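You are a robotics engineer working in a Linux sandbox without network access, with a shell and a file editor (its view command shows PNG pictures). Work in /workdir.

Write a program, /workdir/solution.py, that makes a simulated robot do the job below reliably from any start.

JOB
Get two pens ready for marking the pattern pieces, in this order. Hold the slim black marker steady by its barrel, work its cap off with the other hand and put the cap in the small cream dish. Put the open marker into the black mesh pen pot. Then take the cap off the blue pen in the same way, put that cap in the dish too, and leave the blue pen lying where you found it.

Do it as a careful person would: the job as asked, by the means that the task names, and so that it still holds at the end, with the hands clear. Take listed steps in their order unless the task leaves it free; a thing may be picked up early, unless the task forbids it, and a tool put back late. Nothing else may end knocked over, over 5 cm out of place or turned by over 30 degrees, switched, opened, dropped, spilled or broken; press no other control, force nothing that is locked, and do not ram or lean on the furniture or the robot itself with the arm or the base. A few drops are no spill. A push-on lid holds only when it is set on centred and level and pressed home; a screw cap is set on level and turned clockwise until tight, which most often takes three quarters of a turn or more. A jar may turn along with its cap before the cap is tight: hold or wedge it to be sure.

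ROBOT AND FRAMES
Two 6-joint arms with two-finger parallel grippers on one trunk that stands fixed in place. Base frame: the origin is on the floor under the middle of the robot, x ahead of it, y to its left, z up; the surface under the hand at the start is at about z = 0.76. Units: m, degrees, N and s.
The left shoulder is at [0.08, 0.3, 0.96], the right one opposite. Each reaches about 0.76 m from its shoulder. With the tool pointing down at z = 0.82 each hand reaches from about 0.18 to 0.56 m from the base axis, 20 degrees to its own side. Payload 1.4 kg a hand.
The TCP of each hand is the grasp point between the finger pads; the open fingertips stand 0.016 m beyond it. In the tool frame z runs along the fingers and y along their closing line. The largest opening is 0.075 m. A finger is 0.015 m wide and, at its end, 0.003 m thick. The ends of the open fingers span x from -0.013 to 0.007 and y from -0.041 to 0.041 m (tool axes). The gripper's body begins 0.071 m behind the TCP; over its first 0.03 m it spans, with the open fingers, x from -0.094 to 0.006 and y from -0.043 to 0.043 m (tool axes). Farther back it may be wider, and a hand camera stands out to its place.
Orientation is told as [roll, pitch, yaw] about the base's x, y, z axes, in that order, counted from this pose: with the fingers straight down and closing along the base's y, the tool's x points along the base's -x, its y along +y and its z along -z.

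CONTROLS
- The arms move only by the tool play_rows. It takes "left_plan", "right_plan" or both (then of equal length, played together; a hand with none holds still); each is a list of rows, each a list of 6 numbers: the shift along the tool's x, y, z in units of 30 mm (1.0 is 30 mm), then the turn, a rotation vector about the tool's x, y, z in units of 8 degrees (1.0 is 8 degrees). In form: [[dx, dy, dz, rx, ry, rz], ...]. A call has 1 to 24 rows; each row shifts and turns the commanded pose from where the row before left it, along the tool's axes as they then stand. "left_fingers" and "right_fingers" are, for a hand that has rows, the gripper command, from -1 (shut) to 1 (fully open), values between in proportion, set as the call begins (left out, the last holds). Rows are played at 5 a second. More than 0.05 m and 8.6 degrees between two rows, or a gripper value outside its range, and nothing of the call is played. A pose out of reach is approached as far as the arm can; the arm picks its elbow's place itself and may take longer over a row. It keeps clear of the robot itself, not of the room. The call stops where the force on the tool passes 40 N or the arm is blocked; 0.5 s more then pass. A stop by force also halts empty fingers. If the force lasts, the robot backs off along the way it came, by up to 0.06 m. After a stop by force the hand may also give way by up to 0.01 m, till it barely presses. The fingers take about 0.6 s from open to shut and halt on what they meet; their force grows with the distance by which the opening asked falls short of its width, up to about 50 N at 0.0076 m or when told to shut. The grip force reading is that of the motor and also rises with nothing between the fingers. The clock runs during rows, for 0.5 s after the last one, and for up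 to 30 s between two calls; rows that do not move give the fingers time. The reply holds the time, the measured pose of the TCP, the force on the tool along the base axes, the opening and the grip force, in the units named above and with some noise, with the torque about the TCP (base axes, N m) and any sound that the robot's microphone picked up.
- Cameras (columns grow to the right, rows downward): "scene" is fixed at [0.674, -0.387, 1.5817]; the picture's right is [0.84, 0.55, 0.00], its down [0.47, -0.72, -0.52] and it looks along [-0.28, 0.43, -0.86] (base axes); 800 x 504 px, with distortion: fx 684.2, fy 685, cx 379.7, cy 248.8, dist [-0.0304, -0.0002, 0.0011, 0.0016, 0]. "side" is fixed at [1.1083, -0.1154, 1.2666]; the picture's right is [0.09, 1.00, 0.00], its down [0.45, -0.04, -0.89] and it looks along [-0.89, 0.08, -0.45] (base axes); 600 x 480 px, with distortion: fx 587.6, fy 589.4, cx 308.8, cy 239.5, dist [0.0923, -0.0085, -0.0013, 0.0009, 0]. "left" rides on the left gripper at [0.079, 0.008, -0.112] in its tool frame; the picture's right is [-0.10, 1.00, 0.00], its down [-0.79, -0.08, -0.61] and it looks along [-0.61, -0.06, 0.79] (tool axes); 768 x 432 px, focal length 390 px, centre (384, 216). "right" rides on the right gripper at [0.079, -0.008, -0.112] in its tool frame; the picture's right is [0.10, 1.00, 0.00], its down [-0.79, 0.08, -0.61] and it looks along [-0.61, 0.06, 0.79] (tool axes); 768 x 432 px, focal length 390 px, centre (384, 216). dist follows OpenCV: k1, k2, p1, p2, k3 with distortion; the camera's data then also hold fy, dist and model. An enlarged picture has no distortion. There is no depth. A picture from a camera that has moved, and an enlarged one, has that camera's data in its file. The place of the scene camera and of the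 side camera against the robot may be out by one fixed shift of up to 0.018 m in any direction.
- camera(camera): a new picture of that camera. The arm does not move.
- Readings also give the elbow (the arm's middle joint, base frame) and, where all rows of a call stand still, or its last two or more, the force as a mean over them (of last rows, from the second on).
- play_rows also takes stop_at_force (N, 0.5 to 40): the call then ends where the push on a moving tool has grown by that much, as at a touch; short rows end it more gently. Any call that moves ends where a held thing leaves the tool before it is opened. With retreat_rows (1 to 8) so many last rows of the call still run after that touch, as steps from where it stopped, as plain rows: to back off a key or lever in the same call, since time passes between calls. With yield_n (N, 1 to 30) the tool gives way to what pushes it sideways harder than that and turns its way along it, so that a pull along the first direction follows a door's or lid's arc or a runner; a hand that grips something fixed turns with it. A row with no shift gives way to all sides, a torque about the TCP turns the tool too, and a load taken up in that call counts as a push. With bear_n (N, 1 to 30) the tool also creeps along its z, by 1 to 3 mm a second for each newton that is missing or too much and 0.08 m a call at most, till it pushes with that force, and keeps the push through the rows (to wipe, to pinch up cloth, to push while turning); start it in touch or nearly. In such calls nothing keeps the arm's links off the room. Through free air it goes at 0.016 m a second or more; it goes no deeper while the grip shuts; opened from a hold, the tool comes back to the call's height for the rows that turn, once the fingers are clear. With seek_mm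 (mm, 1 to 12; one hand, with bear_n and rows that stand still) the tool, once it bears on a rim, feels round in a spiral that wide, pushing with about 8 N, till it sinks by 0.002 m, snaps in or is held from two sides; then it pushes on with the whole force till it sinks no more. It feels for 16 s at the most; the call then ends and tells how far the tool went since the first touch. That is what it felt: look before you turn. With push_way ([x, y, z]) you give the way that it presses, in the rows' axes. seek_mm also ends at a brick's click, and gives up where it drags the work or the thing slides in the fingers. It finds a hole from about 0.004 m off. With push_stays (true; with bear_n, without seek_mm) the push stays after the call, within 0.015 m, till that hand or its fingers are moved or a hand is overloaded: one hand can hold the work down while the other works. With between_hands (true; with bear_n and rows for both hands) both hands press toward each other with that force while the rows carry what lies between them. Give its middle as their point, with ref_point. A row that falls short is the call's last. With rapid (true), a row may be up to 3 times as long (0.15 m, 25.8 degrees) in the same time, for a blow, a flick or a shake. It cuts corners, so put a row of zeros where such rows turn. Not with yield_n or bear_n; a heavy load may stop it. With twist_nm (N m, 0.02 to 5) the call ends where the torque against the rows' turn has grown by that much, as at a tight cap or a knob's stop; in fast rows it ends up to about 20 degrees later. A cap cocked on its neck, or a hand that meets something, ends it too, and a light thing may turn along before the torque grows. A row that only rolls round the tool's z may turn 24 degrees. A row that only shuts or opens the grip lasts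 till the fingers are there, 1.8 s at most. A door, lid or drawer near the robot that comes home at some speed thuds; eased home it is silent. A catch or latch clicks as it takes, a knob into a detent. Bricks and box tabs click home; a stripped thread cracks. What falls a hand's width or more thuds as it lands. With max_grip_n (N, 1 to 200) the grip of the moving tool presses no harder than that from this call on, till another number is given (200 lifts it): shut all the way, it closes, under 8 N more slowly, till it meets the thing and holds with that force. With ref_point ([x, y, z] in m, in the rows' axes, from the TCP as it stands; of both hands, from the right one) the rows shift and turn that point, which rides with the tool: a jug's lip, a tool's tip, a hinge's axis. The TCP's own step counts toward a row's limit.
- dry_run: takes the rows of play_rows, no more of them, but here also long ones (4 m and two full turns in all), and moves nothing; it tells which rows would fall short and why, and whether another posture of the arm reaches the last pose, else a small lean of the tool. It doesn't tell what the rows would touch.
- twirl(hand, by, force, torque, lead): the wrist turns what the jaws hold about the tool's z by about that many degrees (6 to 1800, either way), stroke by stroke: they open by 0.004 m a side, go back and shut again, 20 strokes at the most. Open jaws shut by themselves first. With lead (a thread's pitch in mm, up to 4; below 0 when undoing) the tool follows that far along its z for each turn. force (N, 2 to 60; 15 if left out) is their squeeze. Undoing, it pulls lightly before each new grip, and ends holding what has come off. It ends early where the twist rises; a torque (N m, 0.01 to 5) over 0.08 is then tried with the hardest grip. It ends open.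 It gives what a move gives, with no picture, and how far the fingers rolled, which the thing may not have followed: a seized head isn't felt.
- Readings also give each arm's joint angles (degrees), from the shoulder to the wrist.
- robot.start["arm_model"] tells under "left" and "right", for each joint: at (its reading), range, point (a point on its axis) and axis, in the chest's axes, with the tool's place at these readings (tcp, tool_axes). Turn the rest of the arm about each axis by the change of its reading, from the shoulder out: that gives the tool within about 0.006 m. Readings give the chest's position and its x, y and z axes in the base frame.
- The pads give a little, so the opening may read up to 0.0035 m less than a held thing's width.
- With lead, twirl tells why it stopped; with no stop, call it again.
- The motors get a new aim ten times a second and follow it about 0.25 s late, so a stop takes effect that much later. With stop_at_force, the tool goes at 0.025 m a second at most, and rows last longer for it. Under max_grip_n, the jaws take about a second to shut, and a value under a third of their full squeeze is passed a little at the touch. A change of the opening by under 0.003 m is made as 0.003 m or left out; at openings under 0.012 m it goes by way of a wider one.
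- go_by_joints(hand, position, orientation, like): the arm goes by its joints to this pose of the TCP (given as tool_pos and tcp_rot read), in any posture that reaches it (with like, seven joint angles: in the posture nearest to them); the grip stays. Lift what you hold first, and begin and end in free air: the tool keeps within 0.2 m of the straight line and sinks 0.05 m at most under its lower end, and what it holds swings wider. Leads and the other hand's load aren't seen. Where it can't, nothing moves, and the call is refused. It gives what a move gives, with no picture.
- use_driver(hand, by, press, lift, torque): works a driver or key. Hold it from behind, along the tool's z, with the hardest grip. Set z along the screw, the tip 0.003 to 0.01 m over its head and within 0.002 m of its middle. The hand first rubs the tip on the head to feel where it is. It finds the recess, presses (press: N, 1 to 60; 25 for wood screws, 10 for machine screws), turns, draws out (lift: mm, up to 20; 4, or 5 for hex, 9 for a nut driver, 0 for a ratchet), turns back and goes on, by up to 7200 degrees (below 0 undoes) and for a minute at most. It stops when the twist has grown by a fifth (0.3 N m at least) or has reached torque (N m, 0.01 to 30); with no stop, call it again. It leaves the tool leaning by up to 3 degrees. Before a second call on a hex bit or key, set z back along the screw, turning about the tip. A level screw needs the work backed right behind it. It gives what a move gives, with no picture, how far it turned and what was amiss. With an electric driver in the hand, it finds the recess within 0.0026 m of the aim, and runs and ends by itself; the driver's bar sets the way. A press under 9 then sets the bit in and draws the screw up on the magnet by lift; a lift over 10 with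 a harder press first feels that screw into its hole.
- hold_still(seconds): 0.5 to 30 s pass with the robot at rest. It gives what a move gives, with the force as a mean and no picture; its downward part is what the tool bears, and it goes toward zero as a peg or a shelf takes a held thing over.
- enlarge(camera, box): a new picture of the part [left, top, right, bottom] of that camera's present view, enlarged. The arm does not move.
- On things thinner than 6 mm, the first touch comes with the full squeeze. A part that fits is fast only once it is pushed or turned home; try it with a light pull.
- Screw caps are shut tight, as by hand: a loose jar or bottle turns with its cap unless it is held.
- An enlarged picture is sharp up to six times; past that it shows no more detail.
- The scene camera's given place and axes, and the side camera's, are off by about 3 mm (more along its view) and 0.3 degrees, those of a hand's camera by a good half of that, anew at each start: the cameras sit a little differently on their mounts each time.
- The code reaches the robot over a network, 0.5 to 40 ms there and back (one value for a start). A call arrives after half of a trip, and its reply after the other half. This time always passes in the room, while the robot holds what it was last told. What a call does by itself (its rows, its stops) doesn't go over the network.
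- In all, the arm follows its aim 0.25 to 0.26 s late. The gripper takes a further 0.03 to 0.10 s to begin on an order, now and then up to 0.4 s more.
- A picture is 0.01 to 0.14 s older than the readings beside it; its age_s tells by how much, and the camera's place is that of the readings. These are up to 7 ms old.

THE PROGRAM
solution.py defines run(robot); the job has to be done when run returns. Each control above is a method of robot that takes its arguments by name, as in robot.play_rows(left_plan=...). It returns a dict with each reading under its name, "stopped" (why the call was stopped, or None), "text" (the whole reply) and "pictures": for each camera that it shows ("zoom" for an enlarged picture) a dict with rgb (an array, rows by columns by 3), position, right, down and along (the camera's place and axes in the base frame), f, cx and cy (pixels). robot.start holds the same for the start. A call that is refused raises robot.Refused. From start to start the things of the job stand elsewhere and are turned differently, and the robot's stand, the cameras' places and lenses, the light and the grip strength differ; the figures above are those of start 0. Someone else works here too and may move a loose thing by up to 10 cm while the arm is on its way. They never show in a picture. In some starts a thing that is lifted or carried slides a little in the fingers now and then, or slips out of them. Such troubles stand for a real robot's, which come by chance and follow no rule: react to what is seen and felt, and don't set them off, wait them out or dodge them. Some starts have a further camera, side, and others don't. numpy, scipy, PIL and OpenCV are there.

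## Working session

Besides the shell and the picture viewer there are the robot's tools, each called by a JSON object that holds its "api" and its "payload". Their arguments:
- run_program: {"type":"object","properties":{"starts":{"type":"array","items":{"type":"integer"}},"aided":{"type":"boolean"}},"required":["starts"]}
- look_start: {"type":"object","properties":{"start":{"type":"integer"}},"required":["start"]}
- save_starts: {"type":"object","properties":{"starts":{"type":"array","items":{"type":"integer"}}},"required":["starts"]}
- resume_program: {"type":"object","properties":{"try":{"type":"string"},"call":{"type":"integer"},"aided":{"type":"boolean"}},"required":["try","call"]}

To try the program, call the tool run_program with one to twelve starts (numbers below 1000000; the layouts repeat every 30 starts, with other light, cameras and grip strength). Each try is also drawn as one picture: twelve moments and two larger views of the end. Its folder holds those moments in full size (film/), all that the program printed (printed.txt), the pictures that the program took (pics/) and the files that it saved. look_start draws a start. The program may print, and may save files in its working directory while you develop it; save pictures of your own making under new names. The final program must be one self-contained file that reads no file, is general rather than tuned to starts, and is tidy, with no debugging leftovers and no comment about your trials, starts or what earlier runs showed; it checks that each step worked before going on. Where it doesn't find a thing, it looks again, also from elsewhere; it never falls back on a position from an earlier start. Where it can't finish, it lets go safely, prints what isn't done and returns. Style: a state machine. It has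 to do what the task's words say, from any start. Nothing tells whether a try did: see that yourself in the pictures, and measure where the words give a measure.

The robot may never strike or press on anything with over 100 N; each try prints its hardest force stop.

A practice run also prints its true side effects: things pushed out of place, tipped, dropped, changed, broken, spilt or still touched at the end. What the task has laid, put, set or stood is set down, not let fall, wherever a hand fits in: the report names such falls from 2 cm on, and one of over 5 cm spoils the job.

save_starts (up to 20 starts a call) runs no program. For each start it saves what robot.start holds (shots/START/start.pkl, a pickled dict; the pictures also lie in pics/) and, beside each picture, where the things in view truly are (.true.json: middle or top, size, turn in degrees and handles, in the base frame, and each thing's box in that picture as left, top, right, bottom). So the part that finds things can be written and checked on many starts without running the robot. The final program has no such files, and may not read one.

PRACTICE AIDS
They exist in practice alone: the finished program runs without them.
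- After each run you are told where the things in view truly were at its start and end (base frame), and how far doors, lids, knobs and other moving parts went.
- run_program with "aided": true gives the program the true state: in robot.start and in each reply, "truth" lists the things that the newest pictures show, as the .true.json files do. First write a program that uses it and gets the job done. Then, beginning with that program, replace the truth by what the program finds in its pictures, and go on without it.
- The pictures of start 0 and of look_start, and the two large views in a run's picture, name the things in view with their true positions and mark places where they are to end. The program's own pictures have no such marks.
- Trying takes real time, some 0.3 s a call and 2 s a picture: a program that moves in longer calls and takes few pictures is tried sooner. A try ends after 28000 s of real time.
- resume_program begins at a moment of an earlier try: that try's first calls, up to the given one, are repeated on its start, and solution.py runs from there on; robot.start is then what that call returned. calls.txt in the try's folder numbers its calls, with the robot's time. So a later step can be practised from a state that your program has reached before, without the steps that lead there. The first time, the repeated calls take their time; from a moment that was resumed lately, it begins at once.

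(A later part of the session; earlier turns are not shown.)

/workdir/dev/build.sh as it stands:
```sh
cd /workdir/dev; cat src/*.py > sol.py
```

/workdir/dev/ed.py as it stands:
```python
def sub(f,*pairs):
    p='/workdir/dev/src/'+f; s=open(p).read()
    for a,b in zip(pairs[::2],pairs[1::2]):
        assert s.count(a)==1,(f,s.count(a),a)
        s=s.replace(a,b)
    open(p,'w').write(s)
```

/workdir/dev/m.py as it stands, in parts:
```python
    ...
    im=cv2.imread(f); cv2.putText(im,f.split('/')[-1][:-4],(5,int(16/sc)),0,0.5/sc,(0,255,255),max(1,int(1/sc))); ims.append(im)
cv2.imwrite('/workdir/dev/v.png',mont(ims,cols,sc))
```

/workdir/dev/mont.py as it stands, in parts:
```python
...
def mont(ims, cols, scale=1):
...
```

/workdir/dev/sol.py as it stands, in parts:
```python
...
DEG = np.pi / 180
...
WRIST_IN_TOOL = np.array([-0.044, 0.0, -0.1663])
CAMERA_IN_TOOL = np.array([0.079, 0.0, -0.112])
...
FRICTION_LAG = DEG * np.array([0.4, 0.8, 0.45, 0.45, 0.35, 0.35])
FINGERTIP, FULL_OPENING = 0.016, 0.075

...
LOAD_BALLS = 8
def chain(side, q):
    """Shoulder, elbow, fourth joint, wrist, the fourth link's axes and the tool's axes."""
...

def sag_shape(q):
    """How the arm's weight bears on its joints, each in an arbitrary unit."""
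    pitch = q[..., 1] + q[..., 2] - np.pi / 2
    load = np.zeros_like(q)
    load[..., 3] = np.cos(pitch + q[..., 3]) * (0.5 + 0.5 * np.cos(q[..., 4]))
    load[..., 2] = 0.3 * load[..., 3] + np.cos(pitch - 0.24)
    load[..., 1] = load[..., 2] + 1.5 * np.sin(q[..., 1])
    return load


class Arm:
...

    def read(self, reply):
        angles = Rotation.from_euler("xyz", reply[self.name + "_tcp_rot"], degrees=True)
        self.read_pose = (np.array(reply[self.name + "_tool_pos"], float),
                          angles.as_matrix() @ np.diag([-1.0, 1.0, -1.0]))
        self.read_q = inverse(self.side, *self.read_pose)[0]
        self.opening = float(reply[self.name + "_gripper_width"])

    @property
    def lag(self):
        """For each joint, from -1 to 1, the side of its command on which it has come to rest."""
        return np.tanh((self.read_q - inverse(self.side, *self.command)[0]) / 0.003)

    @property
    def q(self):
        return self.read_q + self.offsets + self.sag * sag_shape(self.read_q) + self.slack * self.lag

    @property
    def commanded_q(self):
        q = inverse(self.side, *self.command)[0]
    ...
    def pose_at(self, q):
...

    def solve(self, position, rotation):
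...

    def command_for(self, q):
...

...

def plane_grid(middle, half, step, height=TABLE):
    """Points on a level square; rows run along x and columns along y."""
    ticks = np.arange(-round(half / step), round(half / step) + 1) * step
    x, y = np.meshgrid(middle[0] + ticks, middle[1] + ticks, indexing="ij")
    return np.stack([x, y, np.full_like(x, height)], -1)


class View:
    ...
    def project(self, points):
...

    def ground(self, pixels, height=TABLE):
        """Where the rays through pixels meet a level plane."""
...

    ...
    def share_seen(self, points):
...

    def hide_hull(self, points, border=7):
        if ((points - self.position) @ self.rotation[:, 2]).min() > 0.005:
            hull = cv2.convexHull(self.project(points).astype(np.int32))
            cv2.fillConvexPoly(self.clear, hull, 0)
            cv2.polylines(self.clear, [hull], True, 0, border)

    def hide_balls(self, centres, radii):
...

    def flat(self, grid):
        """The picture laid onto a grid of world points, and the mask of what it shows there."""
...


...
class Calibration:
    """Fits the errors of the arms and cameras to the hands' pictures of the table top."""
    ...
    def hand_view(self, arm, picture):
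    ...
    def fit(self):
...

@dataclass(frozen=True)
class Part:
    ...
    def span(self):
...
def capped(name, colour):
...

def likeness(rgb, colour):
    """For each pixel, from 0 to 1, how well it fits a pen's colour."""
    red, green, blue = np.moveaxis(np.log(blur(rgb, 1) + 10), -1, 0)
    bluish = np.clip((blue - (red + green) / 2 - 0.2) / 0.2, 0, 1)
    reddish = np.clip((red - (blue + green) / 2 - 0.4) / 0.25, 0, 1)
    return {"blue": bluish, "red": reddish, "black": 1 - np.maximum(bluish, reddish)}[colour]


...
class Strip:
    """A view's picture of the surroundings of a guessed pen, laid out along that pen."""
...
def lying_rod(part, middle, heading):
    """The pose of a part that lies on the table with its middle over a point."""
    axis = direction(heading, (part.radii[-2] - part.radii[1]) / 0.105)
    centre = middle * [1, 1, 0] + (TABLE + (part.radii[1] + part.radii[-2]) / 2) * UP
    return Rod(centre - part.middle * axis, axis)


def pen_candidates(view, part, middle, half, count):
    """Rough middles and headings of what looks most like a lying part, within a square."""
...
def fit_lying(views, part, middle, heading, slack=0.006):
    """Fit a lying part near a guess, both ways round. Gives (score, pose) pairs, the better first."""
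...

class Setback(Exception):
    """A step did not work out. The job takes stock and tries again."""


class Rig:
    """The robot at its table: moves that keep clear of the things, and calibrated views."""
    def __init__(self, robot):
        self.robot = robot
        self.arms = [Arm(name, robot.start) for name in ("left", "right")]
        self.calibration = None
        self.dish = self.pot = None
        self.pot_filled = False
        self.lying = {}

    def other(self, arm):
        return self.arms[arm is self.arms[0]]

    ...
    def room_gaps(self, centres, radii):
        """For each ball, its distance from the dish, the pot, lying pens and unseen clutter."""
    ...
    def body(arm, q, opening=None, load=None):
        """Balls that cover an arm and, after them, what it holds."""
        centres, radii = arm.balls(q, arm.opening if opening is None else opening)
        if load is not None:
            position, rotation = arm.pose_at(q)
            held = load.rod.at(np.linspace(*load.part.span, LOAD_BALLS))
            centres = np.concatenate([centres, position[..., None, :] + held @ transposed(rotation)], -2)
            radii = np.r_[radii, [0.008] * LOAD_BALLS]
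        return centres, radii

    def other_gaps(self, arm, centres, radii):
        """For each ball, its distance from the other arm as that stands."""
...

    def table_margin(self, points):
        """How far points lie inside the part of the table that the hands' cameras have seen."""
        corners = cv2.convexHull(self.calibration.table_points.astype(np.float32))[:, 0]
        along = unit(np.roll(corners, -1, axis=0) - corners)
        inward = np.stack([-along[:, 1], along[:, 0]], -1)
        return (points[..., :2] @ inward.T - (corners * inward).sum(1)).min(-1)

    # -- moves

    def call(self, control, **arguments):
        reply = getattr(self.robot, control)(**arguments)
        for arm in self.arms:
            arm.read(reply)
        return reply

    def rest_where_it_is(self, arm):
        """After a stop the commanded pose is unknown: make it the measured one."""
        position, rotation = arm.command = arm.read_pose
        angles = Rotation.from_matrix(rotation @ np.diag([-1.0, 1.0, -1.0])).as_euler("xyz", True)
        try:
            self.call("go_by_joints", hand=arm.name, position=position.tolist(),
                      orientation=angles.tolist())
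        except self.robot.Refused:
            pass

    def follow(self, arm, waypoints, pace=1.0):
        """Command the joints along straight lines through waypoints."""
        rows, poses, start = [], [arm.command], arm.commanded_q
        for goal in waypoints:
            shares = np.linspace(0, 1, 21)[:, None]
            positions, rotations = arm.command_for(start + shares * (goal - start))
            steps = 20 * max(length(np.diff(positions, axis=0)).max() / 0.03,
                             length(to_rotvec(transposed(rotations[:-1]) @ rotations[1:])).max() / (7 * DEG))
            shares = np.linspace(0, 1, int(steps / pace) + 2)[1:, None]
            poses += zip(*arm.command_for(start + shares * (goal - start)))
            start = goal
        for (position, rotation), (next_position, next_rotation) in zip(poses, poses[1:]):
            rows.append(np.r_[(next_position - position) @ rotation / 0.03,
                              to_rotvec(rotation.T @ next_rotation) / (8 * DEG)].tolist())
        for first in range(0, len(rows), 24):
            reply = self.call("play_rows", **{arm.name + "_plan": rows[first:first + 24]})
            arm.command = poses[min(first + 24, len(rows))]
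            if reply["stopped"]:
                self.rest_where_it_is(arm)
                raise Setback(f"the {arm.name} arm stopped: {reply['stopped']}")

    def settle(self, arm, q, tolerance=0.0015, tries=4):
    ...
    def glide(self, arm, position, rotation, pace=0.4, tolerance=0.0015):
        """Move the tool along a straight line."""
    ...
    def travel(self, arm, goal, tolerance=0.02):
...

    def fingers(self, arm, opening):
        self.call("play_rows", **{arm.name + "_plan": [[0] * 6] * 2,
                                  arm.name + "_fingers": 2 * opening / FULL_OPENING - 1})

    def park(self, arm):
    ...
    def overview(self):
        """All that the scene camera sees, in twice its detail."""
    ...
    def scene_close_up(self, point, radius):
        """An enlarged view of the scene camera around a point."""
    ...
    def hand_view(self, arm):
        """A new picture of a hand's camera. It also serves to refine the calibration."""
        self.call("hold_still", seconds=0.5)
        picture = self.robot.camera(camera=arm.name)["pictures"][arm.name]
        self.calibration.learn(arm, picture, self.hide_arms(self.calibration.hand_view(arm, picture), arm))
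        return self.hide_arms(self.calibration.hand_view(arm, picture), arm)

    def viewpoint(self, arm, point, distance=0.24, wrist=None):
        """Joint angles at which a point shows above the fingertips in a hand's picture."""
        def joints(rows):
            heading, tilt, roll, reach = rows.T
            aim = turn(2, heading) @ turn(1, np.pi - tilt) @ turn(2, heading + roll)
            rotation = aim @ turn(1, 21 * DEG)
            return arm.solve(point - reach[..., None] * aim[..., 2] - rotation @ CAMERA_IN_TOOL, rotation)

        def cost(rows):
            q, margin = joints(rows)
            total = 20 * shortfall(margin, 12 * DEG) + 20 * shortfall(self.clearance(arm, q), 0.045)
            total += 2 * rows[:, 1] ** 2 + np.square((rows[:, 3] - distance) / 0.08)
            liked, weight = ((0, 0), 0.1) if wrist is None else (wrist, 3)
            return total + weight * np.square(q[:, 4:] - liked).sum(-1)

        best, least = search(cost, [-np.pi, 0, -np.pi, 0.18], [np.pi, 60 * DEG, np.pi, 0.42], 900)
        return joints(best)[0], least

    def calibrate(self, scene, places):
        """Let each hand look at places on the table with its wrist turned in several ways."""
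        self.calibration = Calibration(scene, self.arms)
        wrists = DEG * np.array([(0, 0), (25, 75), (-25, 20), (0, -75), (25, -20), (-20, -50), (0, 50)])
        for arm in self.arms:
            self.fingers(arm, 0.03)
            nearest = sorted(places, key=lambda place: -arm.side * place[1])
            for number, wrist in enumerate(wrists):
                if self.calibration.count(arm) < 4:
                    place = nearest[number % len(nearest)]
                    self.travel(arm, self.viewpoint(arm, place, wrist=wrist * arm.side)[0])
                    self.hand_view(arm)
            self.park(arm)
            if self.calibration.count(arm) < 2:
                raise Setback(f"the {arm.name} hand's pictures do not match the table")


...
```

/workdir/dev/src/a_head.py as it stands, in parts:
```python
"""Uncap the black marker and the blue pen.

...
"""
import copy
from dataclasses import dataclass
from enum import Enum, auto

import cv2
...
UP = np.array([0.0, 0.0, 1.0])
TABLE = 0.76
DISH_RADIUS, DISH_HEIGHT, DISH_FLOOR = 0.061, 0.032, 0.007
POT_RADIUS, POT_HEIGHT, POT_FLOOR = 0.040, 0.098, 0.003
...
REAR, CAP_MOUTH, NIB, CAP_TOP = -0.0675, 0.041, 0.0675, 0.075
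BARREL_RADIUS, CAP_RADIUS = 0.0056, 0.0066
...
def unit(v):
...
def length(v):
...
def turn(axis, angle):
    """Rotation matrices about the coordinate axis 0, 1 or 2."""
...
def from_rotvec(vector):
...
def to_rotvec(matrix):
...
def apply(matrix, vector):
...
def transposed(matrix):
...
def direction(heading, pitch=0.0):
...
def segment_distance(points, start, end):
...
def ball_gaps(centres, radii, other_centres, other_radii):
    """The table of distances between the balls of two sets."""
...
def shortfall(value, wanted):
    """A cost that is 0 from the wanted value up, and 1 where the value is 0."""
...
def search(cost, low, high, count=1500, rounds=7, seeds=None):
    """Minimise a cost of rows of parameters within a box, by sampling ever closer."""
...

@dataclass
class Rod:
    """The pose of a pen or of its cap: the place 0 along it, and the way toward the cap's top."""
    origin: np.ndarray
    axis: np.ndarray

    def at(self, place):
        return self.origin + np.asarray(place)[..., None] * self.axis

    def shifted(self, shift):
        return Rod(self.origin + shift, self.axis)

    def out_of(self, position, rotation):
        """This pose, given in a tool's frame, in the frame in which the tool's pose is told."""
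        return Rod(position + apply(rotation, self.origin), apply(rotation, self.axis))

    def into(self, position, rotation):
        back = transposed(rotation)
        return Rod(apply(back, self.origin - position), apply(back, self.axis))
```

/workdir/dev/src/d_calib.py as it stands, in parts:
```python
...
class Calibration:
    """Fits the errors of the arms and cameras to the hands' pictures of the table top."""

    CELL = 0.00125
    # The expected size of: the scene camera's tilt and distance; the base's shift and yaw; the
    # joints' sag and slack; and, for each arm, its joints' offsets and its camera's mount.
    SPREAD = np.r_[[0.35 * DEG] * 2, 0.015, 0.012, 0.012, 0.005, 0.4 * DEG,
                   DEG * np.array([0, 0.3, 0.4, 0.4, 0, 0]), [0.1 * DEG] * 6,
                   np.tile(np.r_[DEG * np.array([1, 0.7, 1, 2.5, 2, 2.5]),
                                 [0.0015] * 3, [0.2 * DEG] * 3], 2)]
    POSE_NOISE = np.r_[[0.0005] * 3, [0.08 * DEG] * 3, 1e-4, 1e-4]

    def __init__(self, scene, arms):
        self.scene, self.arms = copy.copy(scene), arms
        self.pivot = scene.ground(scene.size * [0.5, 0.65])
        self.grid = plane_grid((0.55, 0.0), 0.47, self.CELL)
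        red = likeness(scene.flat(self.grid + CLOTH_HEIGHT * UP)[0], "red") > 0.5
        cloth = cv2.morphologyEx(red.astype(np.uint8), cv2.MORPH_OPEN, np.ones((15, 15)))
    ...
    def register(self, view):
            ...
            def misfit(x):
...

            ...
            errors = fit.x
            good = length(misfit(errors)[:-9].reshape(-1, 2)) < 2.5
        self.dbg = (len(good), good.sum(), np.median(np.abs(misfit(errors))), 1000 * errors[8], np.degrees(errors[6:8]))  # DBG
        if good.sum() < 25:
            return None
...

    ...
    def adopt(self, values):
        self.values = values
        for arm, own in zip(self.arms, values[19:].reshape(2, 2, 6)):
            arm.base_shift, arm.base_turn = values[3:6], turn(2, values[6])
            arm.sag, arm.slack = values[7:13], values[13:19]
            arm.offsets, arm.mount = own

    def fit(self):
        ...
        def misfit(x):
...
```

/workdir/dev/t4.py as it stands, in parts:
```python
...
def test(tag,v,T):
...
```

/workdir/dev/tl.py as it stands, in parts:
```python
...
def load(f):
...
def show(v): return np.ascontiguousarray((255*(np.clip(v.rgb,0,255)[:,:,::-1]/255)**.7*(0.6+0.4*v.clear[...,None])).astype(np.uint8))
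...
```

```bash
cd /workdir/dev; python3 - <<'E'
from ed import sub
sub('d_calib.py','''    # The expected size of: the scene camera's tilt and distance; the base's shift and yaw; the
    # joints' sag and slack; and, for each arm, its joints' offsets and its camera's mount.
    SPREAD = np.r_[[0.35 * DEG] * 2, 0.015, 0.012, 0.012, 0.005, 0.4 * DEG,
                   DEG * np.array([0, 0.3, 0.4, 0.4, 0, 0]), [0.1 * DEG] * 6,
                   np.tile(np.r_[DEG * np.array([1, 0.7, 1, 2.5, 2, 2.5]),
                                 [0.0015] * 3, [0.2 * DEG] * 3], 2)]
    POSE_NOISE = np.r_[[0.0005] * 3, [0.08 * DEG] * 3, 1e-4, 1e-4]
''','''    # The expected size of: the scene camera's tilt and distance; the trunk's shift and turn; the
    # joints' sag and slack; and, for each arm, its joints' offsets, its camera's mount and its tilt.
    SPREAD = np.r_[[0.35 * DEG] * 2, 0.015, 0.014, 0.014, 0.005,
                   DEG * np.r_[0.25, 0.25, 1, 0, 0.3, 0.3, 0.4, 0, 0, [0.1] * 6],
                   np.tile(np.r_[DEG * np.array([1, 0.7, 1, 2.5, 2, 2.5]),
                                 [0.001] * 3, [0.15 * DEG] * 3, [0.25 * DEG] * 2], 2)]
    POSE_NOISE = np.r_[[0.0005] * 3, [0.08 * DEG] * 5]
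''','''        for arm, own in zip(self.arms, values[19:].reshape(2, 2, 6)):
            arm.base_shift, arm.base_turn = values[3:6], turn(2, values[6])
            arm.sag, arm.slack = values[7:13], values[13:19]
            arm.offsets, arm.mount = own
''','''        for arm, own in zip(self.arms, values[21:].reshape(2, 14)):
            arm.sag, arm.slack = values[9:15], values[15:21]
            arm.offsets, arm.mount = own[:6], own[6:12]
            foot = np.array([0.06, 0.3 * arm.side, 0.9])
            arm.base_turn = from_rotvec(values[6:9] + [*own[12:], 0])
            arm.base_shift = values[3:6] + turn(2, values[8]) @ foot - arm.base_turn @ foot
''','''        self.dbg = (len(good), good.sum(), np.median(np.abs(misfit(errors))), 1000 * errors[8], np.degrees(errors[6:8]))  # DBG
''','')
E
sh build.sh; cat > sv.py <<'E'
from tl import *
import sys
run=glob.glob('/workdir/runs/%03d_*'%int(sys.argv[1]))[0]; ims=[]
for n in sys.argv[4:]:
    f=glob.glob(run+'/v%03d_*.pkl'%int(n))[0]; im=show(load(f)['v']); im=cv2.resize(im,(768,432 if im.shape[1]==768 else 484))[:432] if im.shape[1]==768 else cv2.resize(im,(686,432))
    im=np.pad(im,((0,0),(0,768-im.shape[1]),(0,0))); cv2.putText(im,f.split('/')[-1][:-4],(5,25),0,.8,(0,255,255),2); ims.append(im)
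cv2.imwrite('/workdir/dev/v.png',mont(ims,int(sys.argv[2]),float(sys.argv[3])))
E
python3 sv.py 6 3 .62 52 56 77 85 96 99 113 135 139 145 166 180
```

```text
(no output)
```

View /workdir/dev/v.png

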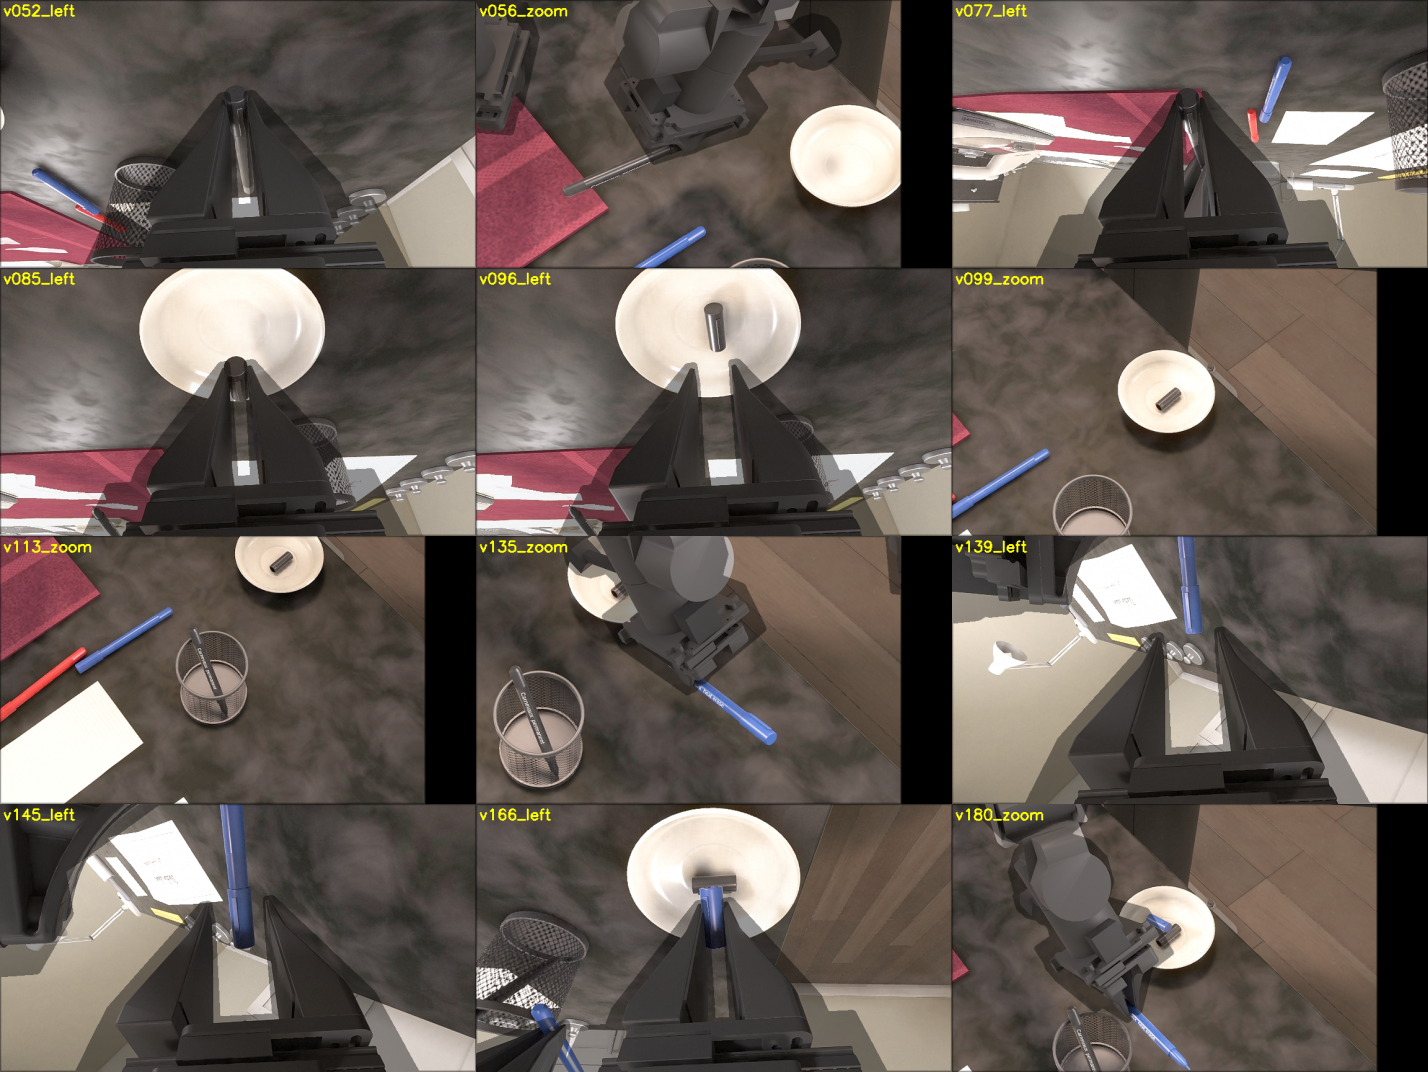

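```bash
cd /workdir/dev; df -h /workdir | tail -1; python3 - <<'E'
from ed import sub
sub('a_head.py','import copy\nfrom dataclasses import dataclass\n','import copy\nfrom collections import Counter\nfrom dataclasses import dataclass\n',
'''    def shifted(self, shift):
        return Rod(self.origin + shift, self.axis)
''','''    @property
    def heading(self):
        return np.arctan2(self.axis[1], self.axis[0])
''')
sub('b_arm.py','FINGERTIP, FULL_OPENING','STIFFNESS = np.array([80.0, 80, 80, 10, 10, 10])\nFINGERTIP, FULL_OPENING',
'''def sag_shape(q):''','''def pushing(q, point, force):
    """The command with which joints that stay at q exert a force at a point (both in tool axes)."""
    shoulder, elbow, fourth, wrist, link, tool = chain(0, q)
    point, force = wrist + apply(tool, point - WRIST_IN_TOOL), apply(tool, force)
    joints = [(np.array([0.06, 0, 0]), UP), (shoulder, link[..., 1]), (elbow, link[..., 1]),
              (fourth, link[..., 1]), (wrist, link[..., 2]), (wrist, tool[..., 2])]
    torques = [(np.cross(point - pivot, force) * axis).sum(-1) for pivot, axis in joints]
    return q + np.stack(torques, -1) / STIFFNESS


def sag_shape(q):''',
'''        self.opening = float(''','''        self.posture = list(reply[self.name + "_joint angles"])
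        self.opening = float(''')
sub('c_view.py','''    def hide_hull(self''','''    def duplicate(self):
        view = copy.copy(self)
        view.clear = self.clear.copy()
        return view

    def hide_hull(self''','''def plane_grid(''','''def ring_points(middle, radius, height):
    return np.r_[middle[:2], TABLE + height] + radius * direction(np.arange(24) * 15 * DEG)


def plane_grid(''')
sub('e_find.py','''    """The pose of a part that lies on the table with its middle over a point."""''','''    """The pose of a part that lies with its middle on a point."""''',
'centre = middle * [1, 1, 0] + (TABLE + (part.radii[1] + part.radii[-2]) / 2) * UP','centre = middle + (part.radii[1] + part.radii[-2]) / 2 * UP',
'''def likeness(''','''@dataclass
class Load:
    """What a hand holds: the part, its pose in the tool's frame, and the place that is pinched."""
    part: Part
    rod: Rod
    place: float

    @property
    def point(self):
        return self.rod.at(self.place)

    @property
    def by_cap(self):
        return self.place > CAP_MOUTH

    @property
    def free_end(self):
        return self.part.span[int(self.place < self.part.middle)]


def likeness(''')
open('src/e_find.py','a').write('''

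def find_in_dish(view, dish, cap):
    """The pose of a cap that shows against the inside of the dish, or None."""
    grid = plane_grid(dish, DISH_RADIUS + 0.02, 0.001, TABLE + DISH_FLOOR + CAP_RADIUS)
    rgb, mask = view.flat(grid)
    through_rim = view.ground(view.project(grid), TABLE + DISH_HEIGHT)
    inside = (mask > 0) & (length(through_rim[..., :2] - dish[:2]) < DISH_RADIUS - 0.006)
    if not inside.any():
        return None
    white = np.percentile(rgb[inside], 60, axis=0)
    dark = rgb[..., 0] < 0.5 * white[0]
    spots = inside & dark & (likeness(rgb, cap.colour) > 0.5)
    spots = cv2.morphologyEx(spots.astype(np.uint8), cv2.MORPH_CLOSE, np.ones((4, 4)))
    labels = cv2.connectedComponents(cv2.morphologyEx(spots, cv2.MORPH_OPEN, np.ones((5, 5))))[1]
    areas = np.bincount(labels.ravel())
    points = grid[(labels > 0) & (areas[labels] > 60)]
    if len(points) < 130:
        return None
    middle = points.mean(0)
    axis = np.linalg.svd(points - middle, full_matrices=False)[2][0]
    return Rod(middle - cap.middle * axis, axis)


def score_in_pot(view, pot, part):
    """How well a pen shows that leans in the pot."""
    def rods(rows):
        heading, swing, out = np.moveaxis(rows, -1, 0)
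        foot = pot + POT_FLOOR * UP - out[..., None] * direction(heading + swing)
        rest = pot + POT_HEIGHT * UP + (POT_RADIUS - 0.008) * direction(heading)
        return Rod(foot - part.span[1] * unit(foot - rest), unit(foot - rest))

    scores = []
    for heading in np.arange(8) * 45 * DEG:
        strip = Strip(view, part, rods(np.array([heading, 0, 0.02])), 0.04)
        scores.append(-search(lambda rows: -strip.score(rods(rows))[0],
                              [heading - 0.5, -0.7, -0.02], [heading + 0.5, 0.7, 0.039], 2500)[1])
    return max(scores)


def fit_held(views, load, pose):
    """Measure how a part lies in the fingers. Gives the load as seen, or None."""
    part, closing = load.part, np.array([0.0, 1, 0])
    limit = np.array([0.025, 0.008, 35 * DEG, 0.004, 2 * DEG])

    def rods(rows):
        slide, sink, pivot, aside, skew = np.moveaxis(rows[..., None], -2, 0)
        axis = unit(turn(1, pivot[..., 0]) @ (load.rod.axis * [1, 0, 1]) + skew * closing)
        point = load.point * [1, 0, 1] + sink * np.cross(load.rod.axis, closing) + aside * closing
        return Rod(point - (load.place + slide) * axis, axis)

    clues = []
    for view in views:
        strip = Strip(view, part, load.rod.out_of(*pose), 0.07)

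        def cost(rows):
            return 0.04 * np.abs(rows / limit)[:, :3].sum(-1) - strip.score(rods(rows).out_of(*pose))[0]

        found = [search(cost, -box, box, count, 10)
                 for box, count in ((limit, 9000), (limit * [0.3, 0.5, 0.15, 1, 1], 3000))]
        best, least = min(found, key=lambda fit: fit[1])
        if -least < HELD_SCORE or strip.score(rods(best[None]).out_of(*pose))[1] < 0.35:
            continue
        seen = rods(best).out_of(*pose)
        for place in (load.place, load.free_end):
            ray = seen.at(place) - view.position
            across, noise = unit(np.cross(ray, seen.axis)), 0.0004 + 0.0015 * length(ray)
            clues.append((place, seen.at(place), across / noise))
            if place == load.free_end and view.share_seen(seen.at([place - 0.004, place + 0.004])) > 0.9:
                clues.append((place, seen.at(place), np.cross(unit(ray), across) / (2 * noise)))
    if not clues:
        return None
    places, points, weights = map(np.array, zip(*clues))

    def misfit(x):
        return np.r_[((rods(x * limit).out_of(*pose).at(places) - points) * weights).sum(-1), 3 * x]

    best = least_squares(misfit, np.zeros(5), loss="soft_l1").x * limit
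    return Load(part, rods(best), load.place + best[0])
''')
sub('e_find.py','''@dataclass(frozen=True)''','''# The scores of a Strip from which on a part counts as seen.
LYING_SCORE = {"black": 0.7, "blue": 0.5, "red": 0.45}
HELD_SCORE, POTTED_SCORE = 0.5, 0.45


@dataclass(frozen=True)''')
E
cat > src/g_plan.py <<'E'


# ---------------------------------------------------------------------------- planning

APPROACH_OPENING, RELEASE_OPENING, HOLD_OPENING = 0.034, 0.022, 0.012
STANDOFF, HOVER = 0.05, 0.001
CAP_GRIP, REAR_GRIP, MIDDLE_GRIP = 0.060, -0.048, -0.028
USUAL_PULL, HARDEST_PULL = 12, 24
FEASIBLE = 25


def pinch(place, slant, depth):
    """A rod in the tool's frame that is pinched at a place, so deep behind the fingertips, with
    its axis turned by `slant` from the tool's x toward its z."""
    axis = turn(1, -np.asarray(slant))[..., 0]
    point = np.array([0.002 - 0.4 * depth, 0, FINGERTIP - depth])
    return Rod(point - np.asarray(place)[..., None] * axis, axis)


def tool_pose(rod, held, roll):
    """The tool pose that puts a held rod at a pose. At roll 0 the fingers come from above."""
    def frame(axis, side):
        side = unit(side - (side * axis).sum(-1, keepdims=True) * axis)
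        return np.stack([axis, side, np.cross(axis, side)], -1)

    in_tool = frame(held.axis, np.where(held.axis[..., :1] < 0, -1, 1) * np.array([0.0, 1, 0]))
    rotation = frame(rod.axis, np.cross(rod.axis, UP)) @ turn(0, roll) @ transposed(in_tool)
    return rod.origin - apply(rotation, held.origin), rotation


def gripped(part, rod, pose):
    """The load of a hand at a pose that has shut on a part."""
    held = rod.into(*pose)
    held = Rod(held.origin * [1, 0, 1], unit(held.axis * [1, 0, 1]))
    return Load(part, held, float((pinch(0, 0, 0.006).origin - held.origin) @ held.axis))


def backed_off(pose, distance):
    return pose[0] - distance * pose[1][..., 2], pose[1]


def raised(pose, height):
    return pose[0] + np.asarray(height)[..., None] * UP, pose[1]


def fingertip_height(pose, opening):
    corners = np.array([[x, side * (opening / 2 + 0.002), FINGERTIP]
                        for x in (-0.005, 0.005) for side in (-1, 1)])
    return pose[0][..., 2] + (pose[1][..., 2, :] @ corners.T).min(-1)


def lowered_onto(pose, load, level):
    """A pose shifted down until the load or a fingertip is at a level."""
    rod = load.rod.out_of(*pose)
    ends = np.minimum(*(rod.at(place)[..., 2] for place in load.part.span)) - load.part.radii[1]
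    return raised(pose, level - np.minimum(ends, fingertip_height(pose, HOLD_OPENING)))


def cheapest(plans):
    return min(plans, key=lambda plan: plan[0])


class Planner:
    """Chooses poses that are well within reach and clear of everything. Each plan comes with
    its cost first; one that costs more than FEASIBLE must not be carried out."""

    def __init__(self, rig):
        self.rig = rig
        self.pull = USUAL_PULL

    def strain(self, arm, pose, opening, load=None, low=False):
        """The cost of a pose, its joint angles and its balls. A low hand may touch down."""
        q, margin = arm.solve(*pose)
        centres, radii = self.rig.body(arm, q, opening, load)
        room, height = self.rig.room_gaps(centres, radii), centres[..., 2] - radii - TABLE
        if low:
            room[..., :8] += 0.008
            height[..., :4] += 0.03
            height[..., 4:8] += 0.01
        gap = np.minimum(room, height).min(-1)
        cost = 30 * shortfall(margin, 4 * DEG) + 3 * shortfall(margin, 16 * DEG)
        cost += 80 * shortfall(gap, 0.012) + 3 * shortfall(gap, 0.02 if low else 0.035)
        return cost, q, (centres, radii)

    def pick(self, arm, rod, places, flip):
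        """How to pinch a lying part between two places, the first of which is the better, with
        the hand one way round (flip 0) or the other (flip pi): (cost, tool pose)."""
        level = self.rig.on_surface(rod.at(places[0]))[2] + HOVER
        liked = 20 * DEG * (-1 if places[0] > 0 else 1) * np.cos(flip)

        def poses(rows):
            place, tilt, roll = rows.T
            pose = tool_pose(rod, pinch(place, flip + tilt, 0.006), roll)
            return raised(pose, level - fingertip_height(pose, RELEASE_OPENING))

        def cost(rows):
            place, tilt, roll = rows.T
            pose = poses(rows)
            down, q, _ = self.strain(arm, pose, RELEASE_OPENING, low=True)
            above = self.strain(arm, raised(pose, STANDOFF), APPROACH_OPENING)[0]
            return (down + 0.5 * above + np.square((tilt - liked) / (25 * DEG))
                    + np.square(roll / (8 * DEG)) + np.square((place - places[0]) / 0.02)
                    + 0.3 * q[..., 5] ** 2)

        best, least = search(cost, [min(places), -50 * DEG, -22 * DEG],
                             [max(places), 50 * DEG, 22 * DEG], 500, 6)
        return least, poses(best)

    def meeting(self, holder, load, start, place, slants):
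        """Where a held pen meets the other hand, which is to pinch it at a place with a slant from
        one of the given ranges: (cost, the holder's joints, the other hand's load, its roll)."""
        rig, taker = self.rig, self.rig.other(holder)
        pull = self.pull * np.sign(place - load.place)

        def layout(rows):
            x, y, z, heading, pitch, roll, taker_roll, slant = rows.T
            rod = Rod(np.stack([x, y, TABLE + z], -1), direction(heading, pitch))
            grip = Load(load.part, pinch(place, slant, 0.011), place)
            return rod, tool_pose(rod, load.rod, roll), tool_pose(rod, grip.rod, taker_roll), grip

        def full_cost(rows):
            rod, held, taken, grip = layout(rows)
            total, q, holder_balls = self.strain(holder, held, HOLD_OPENING, load)
            total += 0.3 * np.square(q - start).sum(-1) + 4 * length(held[0] - holder.pose_at(start)[0])
            waiting = backed_off(taken, STANDOFF)
            for pose in (waiting, taken):
                strain, taker_q, balls = self.strain(taker, pose, APPROACH_OPENING)
                gaps = ball_gaps(*balls, *holder_balls)
                gaps[:, :12, -LOAD_BALLS:] = 1
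                gap = gaps.min((1, 2))
                total += 0.6 * strain + 80 * shortfall(gap, 0.018) + 3 * shortfall(gap, 0.04)
            # When the cap lets go, both arms spring to where they are commanded.
            sprung = []
            for arm, joints, hold, force in ((holder, q, load, -pull), (taker, taker_q, grip, pull)):
                pose = arm.pose_at(pushing(joints, hold.point, force * hold.rod.axis))
                part = (cap_of if hold.by_cap else bare)(load.part.name, load.part.colour)
                strain, _, balls = self.strain(arm, pose, HOLD_OPENING, Load(part, hold.rod, hold.place))
                total += 0.5 * strain + 0.5 * rig.hazard(pose[0])
                sprung += balls
            total += 40 * shortfall(ball_gaps(*sprung).min((1, 2)), 0.015)
            sight = unit(rod.at(place) - waiting[0] - waiting[1] @ CAMERA_IN_TOOL)
            total += 3 * shortfall(np.abs((sight * held[1][..., 1]).sum(-1)), 0.65)
            total += 3 * shortfall(-sight[:, 2], 0.6)
            total += np.max([rig.hazard(rod.at(end)) for end in (REAR, 0, CAP_TOP)], axis=0)
            return total + 25 * rows[:, 2]

        def cost(rows):
            _, held, taken, _ = layout(rows)
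            margin = np.minimum(holder.solve(*held)[1], taker.solve(*taken)[1])
            total = 1e4 - margin
            within = np.flatnonzero(margin > 0)[:1500]
            if len(within):
                total[within] = full_cost(rows[within])
            return total

        heading = load.rod.out_of(*holder.pose_at(start)).heading
        least, best = cheapest(search(cost, [0.25, -0.22, 0.035, heading - np.pi, -0.7, -1.4, -1.5, low],
                                      [0.62, 0.22, 0.19, heading + np.pi, 0.7, 1.4, 1.5, high], 2400, 12)[::-1]
                               for low, high in slants)
        _, held, _, grip = layout(best)
        return least, holder.solve(*held)[0], grip, best[6]

    def lay(self, arm, load, point, spread, heading=None):
        """How to lay a load down with its middle on a point, or within `spread` of it, and if
        possible with a heading: (cost, tool pose)."""
        def poses(rows):
            swing, pitch, roll, x, y = rows.T
            axis = direction((heading or 0) + swing, pitch)
            rod = Rod(point + np.stack([x, y, 0 * x], -1) - load.part.middle * axis, axis)
            return lowered_onto(tool_pose(rod, load.rod, roll), load, point[2])

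        def cost(rows):
            swing, pitch, roll, x, y = rows.T
            pose = poses(rows)
            total, q, _ = self.strain(arm, pose, RELEASE_OPENING, low=True)
            total += 0.5 * self.strain(arm, raised(pose, STANDOFF), RELEASE_OPENING, low=True)[0]
            along = self.rig.body(arm, q, load=load)[0][:, -LOAD_BALLS:]
            room = self.rig.room_gaps(along, load.part.radii[1]).min(-1)
            total += 4 * shortfall(room, min(0.8 * spread, 0.06)) + (x ** 2 + y ** 2) / spread ** 2
            total += np.square(pitch * np.ptp(load.part.span) / 0.008) + np.square(roll / (18 * DEG))
            if spread > DISH_RADIUS:
                total += self.rig.hazard(along).max(-1)
            if heading is None:
                return total + 0.2 * np.square(q[:, 4:]).sum(-1)
            return total + 8 * np.abs(np.sin(swing)) + 5 * np.abs(swing)

        limit = np.array([np.pi, 40 * DEG, 40 * DEG, spread, spread])
        level_seeds = np.linspace(-np.pi, np.pi, 37)[:, None] * np.eye(5)[0]
        best, least = search(cost, -limit, limit, 1200, 10, level_seeds)
        return least, poses(best)

    def stand_in_pot(self, arm, load):
        """How to stand a held pen in the pot, free end down: (cost, pose inside, pose above)."""
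        def poses(rows):
            heading, lean, roll = rows.T
            axis = np.sign(load.place - load.free_end) * direction(heading, np.pi / 2 - lean)
            above = self.rig.pot + (POT_HEIGHT + 0.03) * UP
            inside = self.rig.pot + POT_FLOOR * UP - 0.05 * np.tan(lean)[..., None] * direction(heading)
            return [tool_pose(Rod(point - load.free_end * axis, axis), load.rod, roll)
                    for point in (inside + max(0, 0.112 - abs(load.place - load.free_end)) * UP, above)]

        def cost(rows):
            inside, above = poses(rows)
            total, q, _ = self.strain(arm, inside, RELEASE_OPENING, low=True)
            total += self.strain(arm, above, RELEASE_OPENING)[0]
            total += 1000 * shortfall(abs(load.place - load.free_end), 0.11)
            return total + np.square((rows[:, 1] - 12 * DEG) / (12 * DEG)) + 0.2 * np.square(q[:, 4:]).sum(-1)

        best, least = search(cost, [-np.pi, 2 * DEG, -np.pi], [np.pi, 26 * DEG, np.pi])
        return (least, *poses(best))

    def make_way(self, arm, poses):
        """Joint angles at which an arm with a load is clear of poses of the other arm."""
        other = self.rig.other(arm)
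        taken = [self.strain(other, pose, APPROACH_OPENING)[2] for pose in (other.pose, *poses)]

        def cost(rows):
            pose = arm.pose_at(arm.q + rows)
            total, _, balls = self.strain(arm, pose, HOLD_OPENING, arm.load)
            gap = np.min([ball_gaps(*balls, *others).min((1, 2)) for others in taken], axis=0)
            total += 30 * shortfall(gap, 0.08) + self.rig.hazard(balls[0][:, -LOAD_BALLS:]).max(-1)
            return total + 5 * (pose[0][:, 2] - TABLE) + 2 * length(rows)

        return arm.q + search(cost, [-0.7] * 6, [0.7] * 6, 900, 10, np.zeros((1, 6)))[0]
E
python3 - <<'E'
import sys; sys.path.insert(0,'/workdir/dev')
from ed import sub
sub('f_rig.py','''        self.lying = {}
''','''        self.lying = {}
        self.last_seen = {}
        self.heard_pop = False
''','''            position, rotation = arm.pose_at(q)
            held = load.rod.at(np.linspace(*load.part.span, LOAD_BALLS))
            centres = np.concatenate([centres, position[..., None, :] + held @ transposed(rotation)], -2)
''','''            rod = load.rod.out_of(*arm.pose_at(q))
            held = [rod.at(place) for place in np.linspace(*load.part.span, LOAD_BALLS)]
            centres = np.concatenate([centres, np.stack(held, -2)], -2)
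''','''    # -- moves
''','''    def hazard(self, points):
        """A cost for holding something at points that have no open table under them."""
        below = points * [1, 1, 0] + (TABLE + 0.02) * UP
        margin = np.maximum(self.table_margin(below), -0.04)
        return 5 * shortfall(margin, 0.08) + 3 * shortfall(self.room_gaps(below, 0), 0.06)

    def on_surface(self, point):
        """The point of the table, or of the cloth on it, under a point."""
        if self.calibration is None:
            return np.r_[point[:2], TABLE]
        grid = self.calibration.grid
        i, j = np.clip((point[:2] - grid[0, 0, :2]) / Calibration.CELL, 0, len(grid) - 1).astype(int)
        return np.r_[point[:2], grid[i, j, 2]]

    # -- moves
''','''        for arm in self.arms:
            arm.read(reply)
        return reply
''','''        for arm in self.arms:
            arm.read(reply)
        self.heard_pop |= "pop" in str(reply.get("heard"))
        return reply

    def drop_lost_loads(self):
        """Forget the loads of hands whose fingers have closed up. Gives the parts concerned."""
        lost = []
        for arm in self.arms:
            if arm.load is not None and arm.opening < THINNEST_HOLD:
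                lost.append(arm.load.part)
                self.last_seen[arm.load.part] = arm.load.rod.out_of(*arm.pose).at(arm.load.part.middle)
                arm.load = None
        return lost

    def check_loads(self):
        for part in self.drop_lost_loads():
            raise Setback(f"the {part.name} slipped out of the fingers")
''','''                      orientation=angles.tolist())''','''                      orientation=angles.tolist(), like=arm.posture)''',
'''        rows, poses, start = [], [arm.command], arm.commanded_q''','''        poses, start = [arm.command], arm.commanded_q''',
'''        for (position, rotation), (next_position, next_rotation) in zip(poses, poses[1:]):
            rows.append(np.r_[(next_position - position) @ rotation / 0.03,
                              to_rotvec(rotation.T @ next_rotation) / (8 * DEG)].tolist())
        for first in range(0, len(rows), 24):
            reply = self.call("play_rows", **{arm.name + "_plan": rows[first:first + 24]})
            arm.command = poses[min(first + 24, len(rows))]
            if reply["stopped"]:
                self.rest_where_it_is(arm)
                raise Setback(f"the {arm.name} arm stopped: {reply['stopped']}")
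''','''        for first in range(1, len(poses), 24):
            self.play({arm: poses[first:first + 24]})
            self.check_loads()
''','''    def follow(self''','''    def play(self, courses):
        """Command, for one arm or both, a list of poses as the robot counts them."""
        plans = {}
        for arm, poses in courses.items():
            plans[arm.name + "_plan"] = [
                np.r_[(goal - here) @ axes / 0.03, to_rotvec(axes.T @ goal_axes) / (8 * DEG)].tolist()
                for (here, axes), (goal, goal_axes) in zip([arm.command] + poses, poses)]
        stopped = self.call("play_rows", **plans)["stopped"]
        for arm, poses in courses.items():
            arm.command = poses[-1]
            if stopped:
                self.rest_where_it_is(arm)
        if stopped:
            raise Setback(f"a move was stopped: {stopped}")

    def follow(self''','''    def fingers(self, arm, opening):
        self.call("play_rows", **{arm.name + "_plan": [[0] * 6] * 2,
                                  arm.name + "_fingers": 2 * opening / FULL_OPENING - 1})
''','''    def fingers(self, arm, opening, force=200):
        self.call("play_rows", max_grip_n=force, **{arm.name + "_plan": [[0] * 6] * 2,
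                                                    arm.name + "_fingers": 2 * opening / FULL_OPENING - 1})

    def grip(self, arm):
        """Shut the fingers, gently at first. Tells whether they hold something like a pen."""
        self.fingers(arm, 0, force=5)
        if arm.opening > THICKEST_HOLD:
            self.call("hold_still", seconds=1.5)
        if arm.opening < THICKEST_HOLD:
            self.fingers(arm, 0)
        return THINNEST_HOLD < arm.opening < THICKEST_HOLD

    def let_go(self, arm, opening):
        arm.load = None
        self.fingers(arm, opening)
''','''class Setback(Exception):''','''THINNEST_HOLD, THICKEST_HOLD = 0.005, 0.017


class Setback(Exception):''','''    def viewpoint(self, arm, point, distance=0.24, wrist=None):
        """Joint angles at which a point shows above the fingertips in a hand's picture."""
''','''    def viewpoint(self, arm, point, distance=0.24, wrist=None, along=None):
        """Joint angles at which a point shows above the fingertips in a hand's picture, if
        possible with the given angles of the wrist, or seen along the given line."""
''','''            liked, weight =''','''            if self.pot is None:
                total += 40 * shortfall(arm.pose_at(q)[0][:, 2] - TABLE, POT_HEIGHT + 0.07)
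            if along is not None:
                position, rotation = arm.pose_at(q)
                eye = position + rotation @ CAMERA_IN_TOOL
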